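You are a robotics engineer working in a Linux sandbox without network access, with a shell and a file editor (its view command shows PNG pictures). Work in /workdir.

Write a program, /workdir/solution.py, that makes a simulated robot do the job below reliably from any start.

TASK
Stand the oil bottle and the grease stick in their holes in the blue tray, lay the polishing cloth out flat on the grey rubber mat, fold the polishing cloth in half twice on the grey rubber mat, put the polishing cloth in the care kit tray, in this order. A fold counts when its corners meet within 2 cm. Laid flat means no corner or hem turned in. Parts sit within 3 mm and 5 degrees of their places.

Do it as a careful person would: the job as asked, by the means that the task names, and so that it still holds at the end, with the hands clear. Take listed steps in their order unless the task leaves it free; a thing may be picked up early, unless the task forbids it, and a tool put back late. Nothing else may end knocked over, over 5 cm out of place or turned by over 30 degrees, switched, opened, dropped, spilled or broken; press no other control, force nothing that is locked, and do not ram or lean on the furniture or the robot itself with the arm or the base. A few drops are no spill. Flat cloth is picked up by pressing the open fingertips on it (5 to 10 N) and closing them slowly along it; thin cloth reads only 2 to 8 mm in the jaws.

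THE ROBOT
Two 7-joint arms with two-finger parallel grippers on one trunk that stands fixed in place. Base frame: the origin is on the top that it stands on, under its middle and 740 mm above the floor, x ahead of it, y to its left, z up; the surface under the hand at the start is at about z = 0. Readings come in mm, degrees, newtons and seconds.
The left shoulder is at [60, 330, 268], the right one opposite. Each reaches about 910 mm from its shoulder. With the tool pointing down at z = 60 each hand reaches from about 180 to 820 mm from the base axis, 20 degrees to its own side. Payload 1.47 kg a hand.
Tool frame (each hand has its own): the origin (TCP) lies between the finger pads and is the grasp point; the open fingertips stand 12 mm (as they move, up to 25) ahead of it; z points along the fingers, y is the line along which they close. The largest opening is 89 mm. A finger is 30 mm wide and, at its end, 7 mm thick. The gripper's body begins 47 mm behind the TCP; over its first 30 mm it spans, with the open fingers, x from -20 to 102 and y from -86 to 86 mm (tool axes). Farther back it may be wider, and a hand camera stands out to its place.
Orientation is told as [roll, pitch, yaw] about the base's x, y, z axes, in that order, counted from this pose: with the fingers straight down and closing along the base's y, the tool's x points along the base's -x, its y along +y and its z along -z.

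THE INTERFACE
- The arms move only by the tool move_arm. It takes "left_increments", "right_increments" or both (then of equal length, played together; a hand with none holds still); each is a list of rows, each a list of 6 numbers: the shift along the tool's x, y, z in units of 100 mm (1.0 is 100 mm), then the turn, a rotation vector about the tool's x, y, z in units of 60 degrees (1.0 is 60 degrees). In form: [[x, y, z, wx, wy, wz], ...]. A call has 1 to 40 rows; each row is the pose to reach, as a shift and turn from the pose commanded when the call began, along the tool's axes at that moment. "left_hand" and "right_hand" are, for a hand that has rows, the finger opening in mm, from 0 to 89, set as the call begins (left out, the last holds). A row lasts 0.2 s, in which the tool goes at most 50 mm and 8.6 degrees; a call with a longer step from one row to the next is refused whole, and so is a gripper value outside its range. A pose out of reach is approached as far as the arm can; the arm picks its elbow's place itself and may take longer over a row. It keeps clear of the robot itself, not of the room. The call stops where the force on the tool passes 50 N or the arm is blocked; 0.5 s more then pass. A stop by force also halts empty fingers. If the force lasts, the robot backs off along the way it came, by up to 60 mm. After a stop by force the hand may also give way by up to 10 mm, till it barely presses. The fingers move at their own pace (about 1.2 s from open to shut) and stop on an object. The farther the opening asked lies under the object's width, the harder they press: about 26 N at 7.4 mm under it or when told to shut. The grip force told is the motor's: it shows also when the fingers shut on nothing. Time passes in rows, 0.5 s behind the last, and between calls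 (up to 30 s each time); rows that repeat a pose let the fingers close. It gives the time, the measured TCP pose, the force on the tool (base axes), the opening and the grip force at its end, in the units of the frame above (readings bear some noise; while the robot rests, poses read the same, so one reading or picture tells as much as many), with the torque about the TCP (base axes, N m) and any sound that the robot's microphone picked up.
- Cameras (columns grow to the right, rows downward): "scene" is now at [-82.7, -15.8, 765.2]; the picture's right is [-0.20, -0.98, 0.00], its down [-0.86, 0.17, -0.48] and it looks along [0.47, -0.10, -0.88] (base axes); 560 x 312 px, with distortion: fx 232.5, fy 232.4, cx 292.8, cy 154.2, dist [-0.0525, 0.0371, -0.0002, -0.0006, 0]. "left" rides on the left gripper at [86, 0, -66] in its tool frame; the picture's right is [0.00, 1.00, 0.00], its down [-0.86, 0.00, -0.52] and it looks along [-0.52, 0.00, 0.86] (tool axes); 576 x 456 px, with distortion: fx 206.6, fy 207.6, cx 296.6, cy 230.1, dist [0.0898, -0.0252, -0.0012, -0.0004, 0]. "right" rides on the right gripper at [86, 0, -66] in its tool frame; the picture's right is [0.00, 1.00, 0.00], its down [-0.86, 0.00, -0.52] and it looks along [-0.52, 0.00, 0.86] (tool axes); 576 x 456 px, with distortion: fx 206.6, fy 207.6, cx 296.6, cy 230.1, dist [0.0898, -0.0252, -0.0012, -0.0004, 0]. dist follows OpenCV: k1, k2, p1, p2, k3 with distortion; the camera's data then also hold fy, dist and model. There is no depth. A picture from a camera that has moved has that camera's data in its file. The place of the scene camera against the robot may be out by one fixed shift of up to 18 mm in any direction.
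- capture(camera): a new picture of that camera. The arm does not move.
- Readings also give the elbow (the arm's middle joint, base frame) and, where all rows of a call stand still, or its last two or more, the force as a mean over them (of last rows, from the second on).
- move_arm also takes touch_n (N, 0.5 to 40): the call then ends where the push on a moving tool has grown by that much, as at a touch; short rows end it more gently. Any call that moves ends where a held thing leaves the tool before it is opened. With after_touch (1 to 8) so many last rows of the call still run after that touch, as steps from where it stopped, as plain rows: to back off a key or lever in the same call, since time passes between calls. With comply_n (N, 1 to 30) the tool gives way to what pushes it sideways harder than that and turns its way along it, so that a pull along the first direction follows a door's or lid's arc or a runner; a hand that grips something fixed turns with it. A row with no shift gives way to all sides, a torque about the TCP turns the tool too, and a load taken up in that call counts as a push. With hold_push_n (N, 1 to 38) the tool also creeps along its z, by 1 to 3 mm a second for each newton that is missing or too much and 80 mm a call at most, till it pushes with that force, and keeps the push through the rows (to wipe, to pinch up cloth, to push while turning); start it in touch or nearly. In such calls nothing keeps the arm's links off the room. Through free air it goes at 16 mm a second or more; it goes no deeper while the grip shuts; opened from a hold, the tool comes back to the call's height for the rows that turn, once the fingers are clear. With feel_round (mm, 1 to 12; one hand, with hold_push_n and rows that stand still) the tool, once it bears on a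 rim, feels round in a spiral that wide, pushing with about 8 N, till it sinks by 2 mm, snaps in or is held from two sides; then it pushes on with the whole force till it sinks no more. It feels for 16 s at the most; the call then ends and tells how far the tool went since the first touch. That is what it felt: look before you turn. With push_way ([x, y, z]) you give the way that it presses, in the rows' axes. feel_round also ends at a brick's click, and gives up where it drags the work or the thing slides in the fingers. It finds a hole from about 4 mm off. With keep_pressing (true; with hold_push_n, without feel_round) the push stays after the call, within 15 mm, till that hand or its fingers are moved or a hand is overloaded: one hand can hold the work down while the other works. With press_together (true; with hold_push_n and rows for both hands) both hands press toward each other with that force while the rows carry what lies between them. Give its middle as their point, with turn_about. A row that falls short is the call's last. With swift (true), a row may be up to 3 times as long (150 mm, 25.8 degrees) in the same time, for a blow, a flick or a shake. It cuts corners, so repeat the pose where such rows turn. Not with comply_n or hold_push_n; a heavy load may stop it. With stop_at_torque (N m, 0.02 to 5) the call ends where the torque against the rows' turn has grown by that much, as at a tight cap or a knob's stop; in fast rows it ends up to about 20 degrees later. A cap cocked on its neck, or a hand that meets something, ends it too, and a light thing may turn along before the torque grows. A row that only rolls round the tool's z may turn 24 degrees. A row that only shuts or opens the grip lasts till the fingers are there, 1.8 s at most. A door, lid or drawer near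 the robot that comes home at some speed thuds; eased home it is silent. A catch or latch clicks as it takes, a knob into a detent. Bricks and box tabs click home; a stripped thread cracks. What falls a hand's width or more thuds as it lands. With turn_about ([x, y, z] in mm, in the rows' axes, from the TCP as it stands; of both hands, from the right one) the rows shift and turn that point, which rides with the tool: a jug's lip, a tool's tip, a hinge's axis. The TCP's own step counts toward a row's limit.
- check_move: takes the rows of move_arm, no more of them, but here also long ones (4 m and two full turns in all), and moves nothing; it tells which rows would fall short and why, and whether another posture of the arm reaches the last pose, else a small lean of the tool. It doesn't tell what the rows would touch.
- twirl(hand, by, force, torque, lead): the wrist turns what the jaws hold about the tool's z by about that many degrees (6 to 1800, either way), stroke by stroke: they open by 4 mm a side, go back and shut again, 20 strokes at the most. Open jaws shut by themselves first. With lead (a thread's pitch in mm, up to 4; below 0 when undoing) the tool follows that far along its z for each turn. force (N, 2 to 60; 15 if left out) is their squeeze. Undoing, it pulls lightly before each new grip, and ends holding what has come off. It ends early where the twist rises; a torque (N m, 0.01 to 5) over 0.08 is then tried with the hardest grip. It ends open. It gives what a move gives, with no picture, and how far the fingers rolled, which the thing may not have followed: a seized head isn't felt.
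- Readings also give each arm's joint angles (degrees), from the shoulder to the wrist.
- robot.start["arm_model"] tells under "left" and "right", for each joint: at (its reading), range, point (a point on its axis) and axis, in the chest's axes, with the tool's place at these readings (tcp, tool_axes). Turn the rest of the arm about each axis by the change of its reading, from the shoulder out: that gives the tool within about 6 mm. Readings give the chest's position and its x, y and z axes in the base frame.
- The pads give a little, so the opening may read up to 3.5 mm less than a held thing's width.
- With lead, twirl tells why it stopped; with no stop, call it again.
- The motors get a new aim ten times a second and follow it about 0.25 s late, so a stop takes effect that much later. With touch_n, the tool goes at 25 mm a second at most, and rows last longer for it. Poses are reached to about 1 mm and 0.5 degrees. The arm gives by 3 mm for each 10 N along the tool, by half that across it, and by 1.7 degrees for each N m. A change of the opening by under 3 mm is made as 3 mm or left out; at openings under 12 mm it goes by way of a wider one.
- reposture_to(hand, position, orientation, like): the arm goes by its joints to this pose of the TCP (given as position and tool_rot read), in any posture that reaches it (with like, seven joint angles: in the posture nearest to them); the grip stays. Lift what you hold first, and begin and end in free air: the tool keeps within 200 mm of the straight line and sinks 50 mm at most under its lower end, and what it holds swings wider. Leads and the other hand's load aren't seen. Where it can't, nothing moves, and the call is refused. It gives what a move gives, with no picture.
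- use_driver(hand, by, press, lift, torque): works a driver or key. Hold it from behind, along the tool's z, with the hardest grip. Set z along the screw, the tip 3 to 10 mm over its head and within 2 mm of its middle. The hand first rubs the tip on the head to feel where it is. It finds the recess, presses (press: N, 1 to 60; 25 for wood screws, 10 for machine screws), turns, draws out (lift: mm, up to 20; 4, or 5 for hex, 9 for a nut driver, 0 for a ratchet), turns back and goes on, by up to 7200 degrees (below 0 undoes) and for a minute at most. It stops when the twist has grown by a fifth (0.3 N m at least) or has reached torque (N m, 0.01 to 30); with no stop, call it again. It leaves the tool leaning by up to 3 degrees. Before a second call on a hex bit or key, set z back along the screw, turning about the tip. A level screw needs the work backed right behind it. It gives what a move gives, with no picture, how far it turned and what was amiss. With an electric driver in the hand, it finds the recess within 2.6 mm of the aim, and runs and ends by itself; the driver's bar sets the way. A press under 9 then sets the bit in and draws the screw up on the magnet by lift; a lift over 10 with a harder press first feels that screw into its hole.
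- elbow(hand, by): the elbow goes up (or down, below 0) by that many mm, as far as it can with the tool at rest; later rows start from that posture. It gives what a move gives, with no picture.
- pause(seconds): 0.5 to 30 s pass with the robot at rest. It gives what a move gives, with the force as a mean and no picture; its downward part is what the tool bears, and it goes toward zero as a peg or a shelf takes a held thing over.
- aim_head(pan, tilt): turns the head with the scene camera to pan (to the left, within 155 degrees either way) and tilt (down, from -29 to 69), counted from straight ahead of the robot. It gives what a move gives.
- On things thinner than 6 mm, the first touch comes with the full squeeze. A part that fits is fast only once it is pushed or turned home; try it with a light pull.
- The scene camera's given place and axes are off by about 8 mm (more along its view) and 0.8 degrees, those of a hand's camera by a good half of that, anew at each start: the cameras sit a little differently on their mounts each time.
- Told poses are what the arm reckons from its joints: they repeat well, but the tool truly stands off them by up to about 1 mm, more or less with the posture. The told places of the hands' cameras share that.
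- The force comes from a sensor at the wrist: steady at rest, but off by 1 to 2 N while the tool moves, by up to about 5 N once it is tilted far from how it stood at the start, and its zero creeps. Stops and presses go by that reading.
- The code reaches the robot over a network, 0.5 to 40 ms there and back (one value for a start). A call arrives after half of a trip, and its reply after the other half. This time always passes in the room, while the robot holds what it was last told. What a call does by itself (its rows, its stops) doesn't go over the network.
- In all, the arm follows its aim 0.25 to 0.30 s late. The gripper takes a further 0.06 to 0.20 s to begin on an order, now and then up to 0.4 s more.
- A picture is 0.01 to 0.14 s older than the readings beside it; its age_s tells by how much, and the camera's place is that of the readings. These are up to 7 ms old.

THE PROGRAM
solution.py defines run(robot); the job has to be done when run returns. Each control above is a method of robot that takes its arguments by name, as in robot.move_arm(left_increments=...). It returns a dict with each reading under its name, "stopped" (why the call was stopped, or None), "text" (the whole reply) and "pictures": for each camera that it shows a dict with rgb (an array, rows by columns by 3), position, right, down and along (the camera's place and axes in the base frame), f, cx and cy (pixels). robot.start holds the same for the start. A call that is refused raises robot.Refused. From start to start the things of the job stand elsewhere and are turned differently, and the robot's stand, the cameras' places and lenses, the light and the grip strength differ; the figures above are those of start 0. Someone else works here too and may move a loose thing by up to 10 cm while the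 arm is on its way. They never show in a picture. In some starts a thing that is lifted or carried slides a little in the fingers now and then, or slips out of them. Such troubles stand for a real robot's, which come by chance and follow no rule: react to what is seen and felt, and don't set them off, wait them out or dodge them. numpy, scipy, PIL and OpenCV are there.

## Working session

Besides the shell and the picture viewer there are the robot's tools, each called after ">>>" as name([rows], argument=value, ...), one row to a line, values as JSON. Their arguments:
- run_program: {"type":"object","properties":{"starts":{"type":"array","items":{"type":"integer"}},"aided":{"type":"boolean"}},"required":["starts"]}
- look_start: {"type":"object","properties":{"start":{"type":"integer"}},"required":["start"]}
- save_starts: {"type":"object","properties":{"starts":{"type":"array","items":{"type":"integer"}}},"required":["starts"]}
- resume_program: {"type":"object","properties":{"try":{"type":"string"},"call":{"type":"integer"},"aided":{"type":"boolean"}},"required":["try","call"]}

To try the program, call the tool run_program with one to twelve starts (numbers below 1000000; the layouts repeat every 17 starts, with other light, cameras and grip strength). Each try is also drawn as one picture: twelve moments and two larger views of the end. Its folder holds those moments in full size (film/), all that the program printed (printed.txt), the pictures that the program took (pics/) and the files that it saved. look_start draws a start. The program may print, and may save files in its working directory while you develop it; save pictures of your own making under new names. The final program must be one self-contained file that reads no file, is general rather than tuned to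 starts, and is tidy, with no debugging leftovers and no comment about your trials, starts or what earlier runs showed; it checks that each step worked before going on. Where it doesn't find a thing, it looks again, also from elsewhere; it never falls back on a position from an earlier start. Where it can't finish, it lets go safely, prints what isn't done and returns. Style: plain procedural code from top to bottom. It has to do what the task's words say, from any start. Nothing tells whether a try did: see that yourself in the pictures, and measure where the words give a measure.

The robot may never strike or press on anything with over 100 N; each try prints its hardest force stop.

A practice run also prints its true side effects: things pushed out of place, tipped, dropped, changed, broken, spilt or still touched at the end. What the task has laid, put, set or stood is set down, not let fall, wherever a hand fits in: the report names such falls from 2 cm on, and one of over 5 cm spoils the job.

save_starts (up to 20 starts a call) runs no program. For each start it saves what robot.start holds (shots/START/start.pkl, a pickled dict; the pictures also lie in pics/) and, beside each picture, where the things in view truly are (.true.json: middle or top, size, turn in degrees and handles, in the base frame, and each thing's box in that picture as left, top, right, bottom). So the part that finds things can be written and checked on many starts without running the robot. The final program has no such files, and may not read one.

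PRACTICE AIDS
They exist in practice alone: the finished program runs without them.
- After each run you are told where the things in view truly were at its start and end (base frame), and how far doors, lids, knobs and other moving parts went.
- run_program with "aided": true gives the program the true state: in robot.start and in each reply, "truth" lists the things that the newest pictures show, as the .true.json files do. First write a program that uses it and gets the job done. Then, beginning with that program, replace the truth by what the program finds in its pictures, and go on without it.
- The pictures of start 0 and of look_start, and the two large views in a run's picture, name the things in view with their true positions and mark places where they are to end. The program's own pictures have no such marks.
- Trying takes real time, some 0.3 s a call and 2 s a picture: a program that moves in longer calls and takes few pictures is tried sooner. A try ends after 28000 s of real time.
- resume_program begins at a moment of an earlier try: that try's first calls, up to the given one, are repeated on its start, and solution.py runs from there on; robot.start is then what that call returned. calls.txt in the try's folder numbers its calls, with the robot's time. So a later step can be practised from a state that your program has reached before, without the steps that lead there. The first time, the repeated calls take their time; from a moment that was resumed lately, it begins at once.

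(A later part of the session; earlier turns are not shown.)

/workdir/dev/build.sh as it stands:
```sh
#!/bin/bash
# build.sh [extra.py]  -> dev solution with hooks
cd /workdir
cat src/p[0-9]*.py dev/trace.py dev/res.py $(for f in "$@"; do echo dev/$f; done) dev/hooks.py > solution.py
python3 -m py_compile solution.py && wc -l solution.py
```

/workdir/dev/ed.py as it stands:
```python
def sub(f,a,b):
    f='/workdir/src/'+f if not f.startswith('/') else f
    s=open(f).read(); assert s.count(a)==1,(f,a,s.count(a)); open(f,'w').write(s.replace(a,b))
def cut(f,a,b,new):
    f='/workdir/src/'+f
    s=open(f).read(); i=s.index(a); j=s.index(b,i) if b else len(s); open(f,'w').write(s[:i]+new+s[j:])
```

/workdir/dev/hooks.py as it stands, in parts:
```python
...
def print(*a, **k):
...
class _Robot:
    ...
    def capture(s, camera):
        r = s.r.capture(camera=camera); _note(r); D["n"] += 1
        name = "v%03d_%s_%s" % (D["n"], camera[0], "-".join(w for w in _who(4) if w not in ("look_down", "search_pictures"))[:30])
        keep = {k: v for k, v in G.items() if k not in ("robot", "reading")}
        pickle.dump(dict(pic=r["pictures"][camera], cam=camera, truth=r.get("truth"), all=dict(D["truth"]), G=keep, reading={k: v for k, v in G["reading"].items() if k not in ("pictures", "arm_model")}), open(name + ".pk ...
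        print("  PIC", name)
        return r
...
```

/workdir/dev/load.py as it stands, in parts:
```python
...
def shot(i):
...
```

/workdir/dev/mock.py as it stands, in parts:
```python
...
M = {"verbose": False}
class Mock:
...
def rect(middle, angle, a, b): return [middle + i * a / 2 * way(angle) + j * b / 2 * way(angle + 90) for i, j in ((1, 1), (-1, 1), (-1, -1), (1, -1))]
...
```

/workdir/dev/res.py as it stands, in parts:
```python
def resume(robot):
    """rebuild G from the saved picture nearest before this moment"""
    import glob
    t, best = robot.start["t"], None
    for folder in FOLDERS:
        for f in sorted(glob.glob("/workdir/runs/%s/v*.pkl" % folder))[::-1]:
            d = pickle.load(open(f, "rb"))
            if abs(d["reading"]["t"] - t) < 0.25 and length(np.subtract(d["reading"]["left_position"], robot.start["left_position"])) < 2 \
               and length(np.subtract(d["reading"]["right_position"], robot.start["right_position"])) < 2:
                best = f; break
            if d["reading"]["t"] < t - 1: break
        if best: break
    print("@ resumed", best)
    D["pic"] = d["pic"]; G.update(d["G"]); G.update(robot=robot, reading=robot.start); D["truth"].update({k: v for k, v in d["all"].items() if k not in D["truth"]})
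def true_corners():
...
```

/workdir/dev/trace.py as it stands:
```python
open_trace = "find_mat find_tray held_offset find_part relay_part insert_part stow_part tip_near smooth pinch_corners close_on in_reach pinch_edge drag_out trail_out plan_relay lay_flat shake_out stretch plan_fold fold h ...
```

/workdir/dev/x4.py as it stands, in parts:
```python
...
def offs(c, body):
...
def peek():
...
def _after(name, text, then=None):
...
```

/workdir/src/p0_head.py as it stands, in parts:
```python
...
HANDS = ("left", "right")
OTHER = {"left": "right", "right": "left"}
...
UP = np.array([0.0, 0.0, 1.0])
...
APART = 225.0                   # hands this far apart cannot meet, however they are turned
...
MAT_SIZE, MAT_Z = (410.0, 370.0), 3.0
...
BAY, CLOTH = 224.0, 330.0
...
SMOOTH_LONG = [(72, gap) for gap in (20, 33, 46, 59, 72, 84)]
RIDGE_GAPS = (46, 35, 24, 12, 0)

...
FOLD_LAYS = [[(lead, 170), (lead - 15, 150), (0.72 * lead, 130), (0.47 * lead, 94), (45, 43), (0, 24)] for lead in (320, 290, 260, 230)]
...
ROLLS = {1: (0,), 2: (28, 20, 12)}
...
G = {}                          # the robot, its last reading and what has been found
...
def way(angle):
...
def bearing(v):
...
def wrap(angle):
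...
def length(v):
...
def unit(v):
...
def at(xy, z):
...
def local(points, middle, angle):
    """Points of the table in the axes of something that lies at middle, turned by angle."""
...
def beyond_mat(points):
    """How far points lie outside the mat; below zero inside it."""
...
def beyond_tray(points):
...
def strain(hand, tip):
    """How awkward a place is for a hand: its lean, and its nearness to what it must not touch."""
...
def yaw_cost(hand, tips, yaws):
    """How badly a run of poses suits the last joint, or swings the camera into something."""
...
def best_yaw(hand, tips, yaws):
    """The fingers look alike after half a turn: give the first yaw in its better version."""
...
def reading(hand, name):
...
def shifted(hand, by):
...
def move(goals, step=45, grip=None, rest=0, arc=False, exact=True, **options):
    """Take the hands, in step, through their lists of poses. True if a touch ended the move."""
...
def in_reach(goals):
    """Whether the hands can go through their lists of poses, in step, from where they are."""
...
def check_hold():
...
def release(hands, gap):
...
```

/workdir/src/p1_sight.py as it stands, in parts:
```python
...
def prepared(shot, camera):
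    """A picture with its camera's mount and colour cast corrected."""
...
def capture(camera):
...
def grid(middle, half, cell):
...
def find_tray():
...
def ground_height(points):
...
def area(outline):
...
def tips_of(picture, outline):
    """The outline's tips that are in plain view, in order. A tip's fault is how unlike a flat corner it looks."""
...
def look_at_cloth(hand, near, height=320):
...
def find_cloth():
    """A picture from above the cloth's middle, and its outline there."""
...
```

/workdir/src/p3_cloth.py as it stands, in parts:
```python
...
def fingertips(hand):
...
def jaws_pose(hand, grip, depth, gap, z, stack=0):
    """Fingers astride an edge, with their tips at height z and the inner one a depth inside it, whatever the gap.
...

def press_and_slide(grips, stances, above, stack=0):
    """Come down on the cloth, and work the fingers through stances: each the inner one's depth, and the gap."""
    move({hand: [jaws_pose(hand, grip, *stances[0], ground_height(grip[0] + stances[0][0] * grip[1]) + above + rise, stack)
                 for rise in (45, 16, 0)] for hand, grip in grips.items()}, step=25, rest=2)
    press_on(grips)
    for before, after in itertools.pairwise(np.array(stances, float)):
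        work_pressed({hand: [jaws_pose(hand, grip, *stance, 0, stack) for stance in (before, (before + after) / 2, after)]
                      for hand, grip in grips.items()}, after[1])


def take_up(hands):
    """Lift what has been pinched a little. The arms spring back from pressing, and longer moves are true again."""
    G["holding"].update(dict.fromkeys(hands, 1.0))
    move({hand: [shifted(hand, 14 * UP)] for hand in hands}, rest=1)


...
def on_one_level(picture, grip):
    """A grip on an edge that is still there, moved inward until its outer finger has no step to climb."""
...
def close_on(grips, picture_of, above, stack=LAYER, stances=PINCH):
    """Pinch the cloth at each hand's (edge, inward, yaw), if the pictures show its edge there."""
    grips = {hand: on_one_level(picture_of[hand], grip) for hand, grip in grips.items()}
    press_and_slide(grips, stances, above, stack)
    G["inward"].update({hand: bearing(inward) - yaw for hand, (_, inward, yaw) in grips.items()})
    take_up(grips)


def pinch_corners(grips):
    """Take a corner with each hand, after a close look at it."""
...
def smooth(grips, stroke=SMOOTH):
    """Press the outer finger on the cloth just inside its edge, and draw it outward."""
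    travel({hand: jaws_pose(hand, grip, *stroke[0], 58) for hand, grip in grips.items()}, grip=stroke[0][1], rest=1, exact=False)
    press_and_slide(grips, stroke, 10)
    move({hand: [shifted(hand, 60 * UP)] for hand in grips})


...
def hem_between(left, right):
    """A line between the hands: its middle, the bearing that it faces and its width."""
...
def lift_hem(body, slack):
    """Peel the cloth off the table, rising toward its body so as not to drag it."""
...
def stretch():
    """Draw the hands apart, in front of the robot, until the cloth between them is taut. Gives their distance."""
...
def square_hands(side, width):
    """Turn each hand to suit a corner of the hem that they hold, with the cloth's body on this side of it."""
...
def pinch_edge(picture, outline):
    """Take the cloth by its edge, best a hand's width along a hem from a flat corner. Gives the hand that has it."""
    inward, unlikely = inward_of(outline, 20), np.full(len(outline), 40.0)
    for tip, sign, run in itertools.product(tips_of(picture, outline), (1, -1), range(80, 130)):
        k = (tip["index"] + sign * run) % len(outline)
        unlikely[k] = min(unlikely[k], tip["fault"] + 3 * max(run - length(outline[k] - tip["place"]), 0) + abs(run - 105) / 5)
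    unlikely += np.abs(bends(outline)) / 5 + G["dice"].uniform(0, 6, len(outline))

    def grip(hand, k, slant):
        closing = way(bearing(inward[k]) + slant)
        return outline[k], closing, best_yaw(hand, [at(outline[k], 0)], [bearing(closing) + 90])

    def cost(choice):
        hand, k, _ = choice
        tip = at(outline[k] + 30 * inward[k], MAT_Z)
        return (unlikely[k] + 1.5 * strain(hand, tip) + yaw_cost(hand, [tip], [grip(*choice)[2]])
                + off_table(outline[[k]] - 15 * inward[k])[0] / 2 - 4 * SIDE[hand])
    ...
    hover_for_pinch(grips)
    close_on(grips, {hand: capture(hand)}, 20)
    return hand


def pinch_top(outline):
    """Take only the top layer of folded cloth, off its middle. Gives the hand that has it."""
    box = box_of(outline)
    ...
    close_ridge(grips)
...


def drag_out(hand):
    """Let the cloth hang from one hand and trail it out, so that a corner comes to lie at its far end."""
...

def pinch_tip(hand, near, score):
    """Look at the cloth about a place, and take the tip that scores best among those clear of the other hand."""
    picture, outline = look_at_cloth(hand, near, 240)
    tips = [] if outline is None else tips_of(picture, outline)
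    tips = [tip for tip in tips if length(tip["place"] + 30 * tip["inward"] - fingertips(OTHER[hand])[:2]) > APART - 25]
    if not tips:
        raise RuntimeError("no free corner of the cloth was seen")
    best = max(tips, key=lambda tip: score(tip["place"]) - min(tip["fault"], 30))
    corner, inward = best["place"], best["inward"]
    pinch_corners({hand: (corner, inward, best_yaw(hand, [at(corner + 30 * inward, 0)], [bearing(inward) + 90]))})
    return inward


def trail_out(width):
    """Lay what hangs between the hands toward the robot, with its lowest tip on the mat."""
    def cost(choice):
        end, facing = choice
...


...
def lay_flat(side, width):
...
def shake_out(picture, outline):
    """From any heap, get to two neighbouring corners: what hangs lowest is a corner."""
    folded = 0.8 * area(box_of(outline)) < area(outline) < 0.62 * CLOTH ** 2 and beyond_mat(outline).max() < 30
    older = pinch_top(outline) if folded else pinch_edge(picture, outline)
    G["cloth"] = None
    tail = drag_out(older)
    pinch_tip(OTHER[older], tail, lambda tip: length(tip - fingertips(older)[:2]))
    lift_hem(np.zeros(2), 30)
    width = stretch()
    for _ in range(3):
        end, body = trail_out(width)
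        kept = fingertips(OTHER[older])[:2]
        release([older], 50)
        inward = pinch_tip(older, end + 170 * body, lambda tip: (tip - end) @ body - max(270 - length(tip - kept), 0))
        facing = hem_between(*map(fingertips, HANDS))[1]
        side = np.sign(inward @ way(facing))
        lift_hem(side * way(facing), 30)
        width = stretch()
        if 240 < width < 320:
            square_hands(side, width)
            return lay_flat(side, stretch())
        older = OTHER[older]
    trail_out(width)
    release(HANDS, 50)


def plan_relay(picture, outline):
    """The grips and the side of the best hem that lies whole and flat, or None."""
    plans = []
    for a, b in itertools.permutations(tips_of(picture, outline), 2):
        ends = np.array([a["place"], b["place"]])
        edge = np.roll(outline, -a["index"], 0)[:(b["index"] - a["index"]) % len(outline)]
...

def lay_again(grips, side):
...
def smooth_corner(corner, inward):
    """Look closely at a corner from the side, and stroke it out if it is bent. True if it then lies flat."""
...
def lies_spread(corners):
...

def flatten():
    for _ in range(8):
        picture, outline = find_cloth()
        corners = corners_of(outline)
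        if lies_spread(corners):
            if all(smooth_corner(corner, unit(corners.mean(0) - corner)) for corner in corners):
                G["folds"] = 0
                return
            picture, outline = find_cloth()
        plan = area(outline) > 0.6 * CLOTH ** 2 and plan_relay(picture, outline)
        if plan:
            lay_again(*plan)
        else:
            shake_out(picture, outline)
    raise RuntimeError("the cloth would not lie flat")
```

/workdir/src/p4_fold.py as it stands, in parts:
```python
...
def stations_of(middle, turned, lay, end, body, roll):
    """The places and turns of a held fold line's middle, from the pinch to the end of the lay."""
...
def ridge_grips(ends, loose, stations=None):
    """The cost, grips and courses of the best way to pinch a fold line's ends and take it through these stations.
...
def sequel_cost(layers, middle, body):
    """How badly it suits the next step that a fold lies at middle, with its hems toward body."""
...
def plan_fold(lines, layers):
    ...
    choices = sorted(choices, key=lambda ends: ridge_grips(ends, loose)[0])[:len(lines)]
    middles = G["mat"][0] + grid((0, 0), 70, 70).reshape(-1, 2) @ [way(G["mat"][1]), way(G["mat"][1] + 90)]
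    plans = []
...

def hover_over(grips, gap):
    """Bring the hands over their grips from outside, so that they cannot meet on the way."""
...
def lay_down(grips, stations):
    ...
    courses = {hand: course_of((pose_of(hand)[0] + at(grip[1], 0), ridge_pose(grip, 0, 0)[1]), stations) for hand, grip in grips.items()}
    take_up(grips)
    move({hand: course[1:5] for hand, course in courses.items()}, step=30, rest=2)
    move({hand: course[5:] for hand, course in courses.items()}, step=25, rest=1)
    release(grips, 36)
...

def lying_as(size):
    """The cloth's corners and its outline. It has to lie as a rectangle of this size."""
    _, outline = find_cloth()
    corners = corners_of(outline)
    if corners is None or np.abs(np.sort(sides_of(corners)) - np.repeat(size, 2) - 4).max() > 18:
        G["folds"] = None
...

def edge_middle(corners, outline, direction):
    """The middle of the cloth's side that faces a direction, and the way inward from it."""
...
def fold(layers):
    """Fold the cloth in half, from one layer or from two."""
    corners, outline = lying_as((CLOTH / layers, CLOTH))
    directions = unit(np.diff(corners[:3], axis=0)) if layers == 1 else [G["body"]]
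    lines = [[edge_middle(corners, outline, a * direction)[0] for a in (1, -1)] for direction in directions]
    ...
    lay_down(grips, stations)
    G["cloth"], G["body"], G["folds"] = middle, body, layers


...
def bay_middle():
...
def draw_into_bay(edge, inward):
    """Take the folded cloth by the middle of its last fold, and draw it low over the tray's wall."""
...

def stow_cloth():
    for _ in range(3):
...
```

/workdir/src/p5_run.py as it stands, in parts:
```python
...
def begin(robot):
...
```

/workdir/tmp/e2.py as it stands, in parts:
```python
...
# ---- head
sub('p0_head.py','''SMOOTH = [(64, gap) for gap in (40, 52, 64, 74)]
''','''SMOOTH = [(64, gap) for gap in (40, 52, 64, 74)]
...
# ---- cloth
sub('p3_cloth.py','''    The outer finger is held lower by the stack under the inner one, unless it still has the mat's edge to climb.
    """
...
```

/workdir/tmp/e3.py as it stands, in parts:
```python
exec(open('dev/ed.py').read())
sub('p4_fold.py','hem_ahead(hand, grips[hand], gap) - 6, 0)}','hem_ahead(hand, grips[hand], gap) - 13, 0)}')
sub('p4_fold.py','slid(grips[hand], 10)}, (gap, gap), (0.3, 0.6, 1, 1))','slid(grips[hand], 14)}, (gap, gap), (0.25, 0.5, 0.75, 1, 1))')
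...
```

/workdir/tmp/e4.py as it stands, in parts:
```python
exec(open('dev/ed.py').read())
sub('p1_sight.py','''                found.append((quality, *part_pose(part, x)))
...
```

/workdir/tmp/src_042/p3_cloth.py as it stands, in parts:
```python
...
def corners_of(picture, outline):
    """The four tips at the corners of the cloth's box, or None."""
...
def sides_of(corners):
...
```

```bash
cd /workdir; python3 - <<'E'
exec(open('dev/ed.py').read())
# --- per-hand stack
sub('p3_cloth.py','''def press_and_slide(grips, stances, above, stack=0):
    """Come down on the cloth, and work the fingers through stances: each the inner one's depth, and the gap."""
    move({hand: [jaws_pose(hand, grip, *stances[0], ground_height(grip[0] + stances[0][0] * grip[1]) + above + rise, stack)''',
'''def press_and_slide(grips, stances, above, stacks):
    """Come down on the cloth, and work the fingers through stances: each the inner one's depth, and the gap."""
    move({hand: [jaws_pose(hand, grip, *stances[0], ground_height(grip[0] + stances[0][0] * grip[1]) + above + rise, stacks[hand])''')
sub('p3_cloth.py','jaws_pose(hand, grip, *stance, 0, stack) for stance','jaws_pose(hand, grip, *stance, 0, stacks[hand]) for stance')
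sub('p3_cloth.py','''    grips = {hand: on_one_level(picture_of[hand], grip) for hand, grip in grips.items()}
    press_and_slide(grips, stances, above, stack)
''','''    level = {hand: on_one_level(picture_of[hand], grip) for hand, grip in grips.items()}
    # A grip that has moved far inward has both of its fingers on the cloth.
    press_and_slide(level, stances, above, {hand: stack * (length(level[hand][0] - grips[hand][0]) < 13) for hand in grips})
''')
sub('p3_cloth.py','press_and_slide(grips, stroke, 10)','press_and_slide(grips, stroke, 10, dict.fromkeys(grips, 0))')
# --- take_up
sub('p3_cloth.py','''    move({hand: [shifted(hand, 14 * UP)] for hand in hands}, rest=1)
''','''    lifted = {hand: [shifted(hand, 14 * UP)] for hand in hands}
    try:
        move(lifted, rest=1)
    except RuntimeError:
        check_hold()
        move(lifted, step=5, rest=1)
''')
# --- shake_out
cut('p3_cloth.py','def pinch_tip(','def trail_out','''def pinch_tip(hand, near, score):
    """Look at the cloth about a place and take the tip that scores best. The other hand lets go if it is in the way."""
    picture, outline = look_at_cloth(hand, near, 240)
    tips = [] if outline is None else tips_of(picture, outline)
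    if not tips:
        raise RuntimeError("no corner of the cloth was seen")
    free = [tip for tip in tips if length(tip["place"] + 30 * tip["inward"] - fingertips(OTHER[hand])[:2]) > APART - 25]
    if not free:
        release([OTHER[hand]], 50)
    best = max(free or tips, key=lambda tip: score(tip["place"]) - min(tip["fault"], 30))
    corner, inward = best["place"], best["inward"]
    pinch_corners({hand: (corner, inward, best_yaw(hand, [at(corner + 30 * inward, 0)], [bearing(inward) + 90]))})
    return inward


''')
cut('p3_cloth.py','    G["cloth"] = None\n    tail = drag_out(older)','def plan_relay','''    G["cloth"] = None
    for _ in range(6):
        if len(G["holding"]) == 1:
            older, = G["holding"]
            tail, held = drag_out(older), fingertips(older)[:2]
            pinch_tip(OTHER[older], tail, lambda tip: length(tip - held))
            if older in G["holding"]:
                lift_hem(np.zeros(2), 30)
                width = stretch()
            continue
        end, body = trail_out(width)
        held = fingertips(OTHER[older])[:2]
        release([older], 50)
        inward = pinch_tip(older, end + 170 * body, lambda tip: (tip - end) @ body - max(270 - length(tip - held), 0))
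        older = OTHER[older]
        if older in G["holding"]:
            ahead = way(hem_between(*map(fingertips, HANDS))[1])
            side = np.sign(inward @ ahead)
            lift_hem(side * ahead, 30)
            width = stretch()
            if 240 < width < 320:
                square_hands(side, width)
                return lay_flat(side, stretch())
    raise RuntimeError("no two neighbouring corners were found")


''')
sub('p3_cloth.py','''    older = pinch_top(outline) if folded else pinch_edge(picture, outline)
''','''    if folded:
        pinch_top(outline)
    else:
        pinch_edge(picture, outline)
''')
sub('p3_cloth.py','''"""Take the cloth by its edge, best a hand's width along a hem from a flat corner. Gives the hand that has it."""''','''"""Take the cloth by its edge, best a hand's width along a hem from a flat corner."""''')
sub('p3_cloth.py','''    close_on(grips, {hand: capture(hand)}, 20)
    return hand
''','''    close_on(grips, {hand: capture(hand)}, 20)
''')
sub('p3_cloth.py','''off its middle. Gives the hand that has it."""''','''off its middle."""''')
sub('p3_cloth.py','''    take_up(grips)
    return hand
''','''    take_up(grips)
''')
cut('p3_cloth.py','def flatten():',None,'''def flatten():
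    relays = 0
    for _ in range(10):
        picture, outline = find_cloth()
        corners = corners_of(outline)
        if lies_spread(corners):
            if all(smooth_corner(corner, unit(corners.mean(0) - corner)) for corner in corners):
                G["folds"] = 0
                return
            picture, outline = find_cloth()
        plan = relays < 3 and area(outline) > 0.6 * CLOTH ** 2 and plan_relay(picture, outline)
        relays = relays + 1 if plan else 0
        if plan:
            lay_again(*plan)
        else:
            shake_out(picture, outline)
    raise RuntimeError("the cloth would not lie flat")
''')
# --- wipe and tray
sub('p0_head.py','RIDGE_GAPS = (46','WIPE = [(depth, 20) for depth in (72, 67, 62)]\nRIDGE_GAPS = (46')
sub('p4_fold.py','''    G["cloth"], G["body"], G["folds"] = middle, body, layers
''','''    G["loose"] = None if layers == 1 else unit((stations[-1][1] @ at(G["body"], 0))[:2])
    G["cloth"], G["body"], G["folds"] = middle, body, layers
''')
cut('p4_fold.py','def stow_cloth():',None,'''def wipe_top_layer(corners):
    """Stroke the top layer toward the hems at the loose corners: it will creep back as it goes over the tray's wall."""
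    edge = corners[np.argmax(corners @ (G["body"] + G["loose"]))] - 35 * G["loose"]
    spot = at(edge - 60 * G["body"], MAT_Z)
    hand, yaw = min(itertools.product(HANDS, bearing(G["body"]) + np.array([-90, 90])),
                    key=lambda choice: strain(choice[0], spot) + yaw_cost(choice[0], [spot], [choice[1]]))
    smooth({hand: (edge, -G["body"], yaw)}, WIPE)
    G["loose"] = None


def in_bay(outline):
    return np.abs(local(outline, bay_middle(), G["tray"][1])).max() < BAY / 2 + 6


def stow_cloth():
    for _ in range(3):
        find_tray()
        _, outline = find_cloth()
        if in_bay(outline) and 0.2 < area(outline) / CLOTH ** 2 < 0.33:
            return
        corners = lying_as(outline, (CLOTH / 2, CLOTH / 2))
        if G["loose"] is not None:
            wipe_top_layer(corners)
        draw_into_bay(*edge_middle(corners, outline, -G["body"]))
    raise RuntimeError("the cloth did not come to lie in the tray")
''')
cut('p4_fold.py','def lying_as(size):','def edge_middle','''def lying_as(outline, size):
    """The cloth's corners. It has to lie as a rectangle of this size."""
    corners = corners_of(outline)
    if corners is None or np.abs(np.sort(sides_of(corners)) - np.repeat(size, 2) - 4).max() > 18:
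        G["folds"] = None
        raise RuntimeError("the cloth does not lie as it should")
    return corners


''')
sub('p4_fold.py','''    corners, outline = lying_as((CLOTH / layers, CLOTH))
''','''    _, outline = find_cloth()
    corners = lying_as(outline, (CLOTH / layers, CLOTH))
''')
E
grep -n "lying" runs/084_start4/log.txt | head; grep -n "" runs/084_start4/calls.txt | awk '$0 ~ /capture/' | tail -22 | cut -c1-120; sed -n 300,312p runs/084_start4/log.txt | cut -c1-150; sed -n 1,40p tmp/t4.py
```

```text
307:  PIC v043_l_look_at_cloth-find_cloth-lying
354:  PIC v047_l_look_at_cloth-find_cloth-lying
398:  PIC v052_l_look_at_cloth-find_cloth-lying
425:  PIC v055_l_look_at_cloth-find_cloth-lying
155:155 288.5 s capture
185:185 336.1 s capture
189:189 344.9 s capture
190:190 344.9 s capture
219:219 392.8 s capture
221:221 396.1 s capture
225:225 405.6 s capture
231:231 418.0 s capture
235:235 429.4 s capture
239:239 440.9 s capture
243:243 446.4 s capture
244:244 446.4 s capture
261:261 479.4 s capture
265:265 486.9 s capture
269:269 493.9 s capture
273:273 499.8 s capture
289:289 531.2 s capture
293:293 539.0 s capture
295:295 542.5 s capture
297:297 548.9 s capture
311:311 570.4 s capture
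313:313 572.4 s capture
  PIC v042_r_smooth_corner-flatten-see_to_c
#c 2 f5(5,z7)
# FLAT sides [335. 335. 333. 334.] z [4. 4. 7. 4.] t429 C [[498,-234,4],[727,10,4],[484,241,7],[257,-3,4]] top 10 open 1.00
>> flatten () -> None (cpu 6.0, real 995)
  431.0 move_arm<travel | r [459.  218.9 146.3] [0 0 3] F[ 0 -1  0] g88.7/0  
  437.0 move_arm<travel | r [ 405.8 -490.6  299.6] [  0   0 -85] F[ 0 -1  0] g88.7/0  
  440.9 move_arm<travel | l [543.7 -24.5 344. ] [  0   0 154] F[0 0 0] g88.7/0  
  PIC v043_l_look_at_cloth-find_cloth-lying
>> edge_middle ([[ 260.1   -5.2]
 [ 500.8 -237.7]
 [ 727.9    8.5]
 [ 480.9  235.4]], <(1328, 2)>, [ 0.7 -0.7]) -> ([ 614.6 -114.7], [-0.7  0.7]) (cpu 0.0, real 1007)
>> edge_middle ([[ 260.1   -5.2]
exec(open('/workdir/dev/mock.py').read())
for f in ('runs/082_start4','runs/082_start2','runs/082_start3'):
    Mock(f); G['folds']=None; G['cloth']=None; M.update(cloth=rect(np.array([200,-150]),10,220,200),taut=[350,350]+[280]*20); M['verbose']=False
    T=time.time()
    flatten(); print(corners_of(find_cloth()[1]), time.time()-T)
    lay_again(*plan_relay(*find_cloth()))
    fold(1); fold(2); print(time.time()-T); stow_cloth(); let_go()
```

```bash
cd /workdir; cat >> dev/x4.py <<'E'
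_after("wipe_top_layer", lambda *a: "# WIPED " + offs(true_corners(), G["body"]))
_pl = play
def play(*a, **k):
    s = _pl(*a, **k)
    if s and "touch_n" not in k and "left the tool" not in s: print("# STOP", s[:120], reading("left", "joint angles"), reading("right", "joint angles"))
    return s
E
cat > dev/r1.py <<'E'
FOLDERS = ["084_start4"]
_cr = close_ridge
def close_ridge(grips):
    _cr(grips); G["grips"] = grips; capture("left")
def run(robot):
    resume(robot)
    fold(1); fold(2); stow_cloth(); peek()
E
dev/build.sh x4.py r1.py; timeout 500 python3 tmp/t4.py 2>&1 | tail -20
```

```text
1952 solution.py
[[ 258.77    3.27]
 [ 492.15 -229.05]
 [ 724.23    4.3 ]
 [ 490.98  236.67]] 4.824698448181152
16.033806324005127
[[ 187.52    2.09]
 [ 421.47 -229.49]
 [ 653.      4.56]
 [ 418.91  236.08]] 3.407953977584839
14.285335063934326
[[129.87  36.17]
 [458.79  35.35]
 [459.94 364.19]
 [130.77 365.59]] 4.576362609863281
19.516921758651733
```

>>> resume_program(try="084_start4", call=239, aided=true)

```text
start 4: the program ran to its end; ended at 611 s after 90 calls; force stops 0; side effects: none; picture: runs/085_start4/film.png
truly, at the start (base frame, mm): rail oil bottle middle [424.0, -268.0, 47.0], turned 171.0 degrees; grease stick middle [254.0, -351.0, 32.0], turned 160.0 degrees; polishing cloth middle [185.0, -189.0, 21.0], its own corners [[85.0, -235.0, 1.0], [143.0, -126.0, 1.0], [287.0, -209.0, 1.0], [263.0, -322.0, 1.0]], 32% lying open; grey rubber mat top [491.0, 4.0, 3.0], turned 45.0 degrees; care kit tray top [767.0, 223.0, 4.0], turned 45.0 degrees
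truly, at the end (base frame, mm): rail oil bottle middle [615.0, 278.0, 53.0], turned -119.0 degrees; grease stick middle [712.0, 375.0, 38.0], turned -105.0 degrees; polishing cloth middle [766.0, 222.0, 8.0], its own corners [[652.0, 216.0, 8.0], [654.0, 215.0, 6.0], [656.0, 216.0, 5.0], [660.0, 209.0, 11.0]], 26% lying open; grey rubber mat top [491.0, 4.0, 3.0], turned 45.0 degrees; care kit tray top [767.0, 224.0, 4.0], turned 45.0 degrees; care kit tray middle [745.0, 245.0, 15.0], turned 45.0 degrees
@ resumed /workdir/runs/084_start4/v043_l_look_at_cloth-find_cloth-lying.pkl
END C [[652,216,8],[654,215,6],[656,216,5],[660,209,11]] top 22 open 0.26 r [615 278  53] t0 g [712 375  38] t0 real 1367
```

```bash
cd /workdir; r=$(ls -d runs/085_* | head -1); grep -E "^#|lay_down|Trouble|CRASH" $r/log.txt | cut -c1-260; python3 dev/lay.py '085_start*'
```

```text
  467.0 move_arm<lay_down | l [499.5 271.6 200.5] [   0    0 -150] F[ 0  0 -1] g2.9/5 | r [253.3 134.2 199. ] [   0    0 -150] F[0 0 0] g2.9/4  C [[240,105,26],[515,281,32],[517,294,24],[235,122,24]] top 190 open 0.11
  471.1 move_arm<lay_down | l [644.2  21.6  50.9] [   0    0 -150] F[0 0 0] g2.9/6 | r [ 398.  -118.    53.8] [   0    0 -150] F[0 0 0] g2.9/4  C [[306,-11,4],[595,156,15],[595,161,20],[305,-3,4]] top 44 open 0.48
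  473.8 move_arm<lay_down | l [645.   21.4 101.5] [   0    0 -150] F[ 0 -1  0] g35.9/0 | r [ 397.3 -117.5  104.3] [   0    0 -150] F[ 0 -1  0] g35.9/0  C [[306,-11,4],[595,156,15],[594,161,20],[305,-3,4]] top 20 open 0.51
# FOLD1 (  0   0 z15) (  5  -2 z20) max 7 | (  0   0 z 4) ( -7   3 z 4) max 8 t474 C [[306,-11,4],[595,156,15],[594,161,20],[305,-3,4]] top 20 open 0.51
  527.1 move_arm<lay_down | l [247.   73.2 196.2] [-29 -17 -80] F[0 1 0] g2.5/9 | r [245.7 -56.9 196. ] [28 -7 86] F[ 0  0 -1] g2.5/3  C [[231,86,22],[251,75,26],[259,69,20],[193,73,29]] top 191 open 0.09
  531.2 move_arm<lay_down | l [566.   72.4  40.8] [-30 -18 -81] F[0 1 0] g2.5/9 | r [564.1 -55.1  40.9] [28 -7 87] F[ 0 -1 -1] g2.5/3  C [[403,88,6],[402,86,5],[405,83,4],[405,79,10]] top 37 open 0.25
  533.9 move_arm<lay_down | l [588.5  89.7  82.2] [-30 -18 -81] F[-1  1  1] g36.5/0 | r [587.6 -62.   85.1] [28 -7 87] F[ 0  0 -1] g35.5/0  C [[402,88,6],[402,86,5],[405,83,4],[404,79,10]] top 31 open 0.26
# FOLD2 (  0   0 z 4) (  3  -3 z 5) (  3  -5 z 6) (  1   4 z10) max 10 t534 C [[402,88,6],[402,86,5],[405,83,4],[404,79,10]] top 31 open 0.26
# WIPED (  0   0 z 4) (  4  -3 z 5) (  3  -5 z 6) (  9   7 z 8) max 14 t575 C [[402,88,6],[401,86,5],[405,83,4],[396,76,8]] top 29 open 0.26
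# DRAWN (  0   0 z 5) (  2  -1 z 6) (  3  -3 z 8) (  2   8 z11) max 11 t607 C [[652,216,8],[654,215,6],[656,216,5],[660,209,11]] top 22 open 0.26
# STOWED t611 C [[652,216,8],[654,215,6],[656,216,5],[660,209,11]] top 22 open 0.26
085:4 F1 T-B (  7 out  -3) zB 4 zT 4 | T-B (  5 out   2) zB15 zT20
085:4    F2 ( -2  -1 z 4) (  1   2 z 5) (  1   4 z 6) ( -1  -5 z10) =10 roll 28
085:4    DR ( -2   1 z 5) (  0   2 z 6) (  1   4 z 8) (  0  -7 z11) =11
F2 1 mean [-1.8 -1.   1.3  2.   1.3  4.  -0.8 -5. ] sd [0. 0. 0. 0. 0. 0. 0. 0.]
draw change 1 mean [-0.   2.  -0.9 -0.2 -0.2 -0.1  1.2 -1.7] sd [0. 0. 0. 0. 0. 0. 0. 0.]
```

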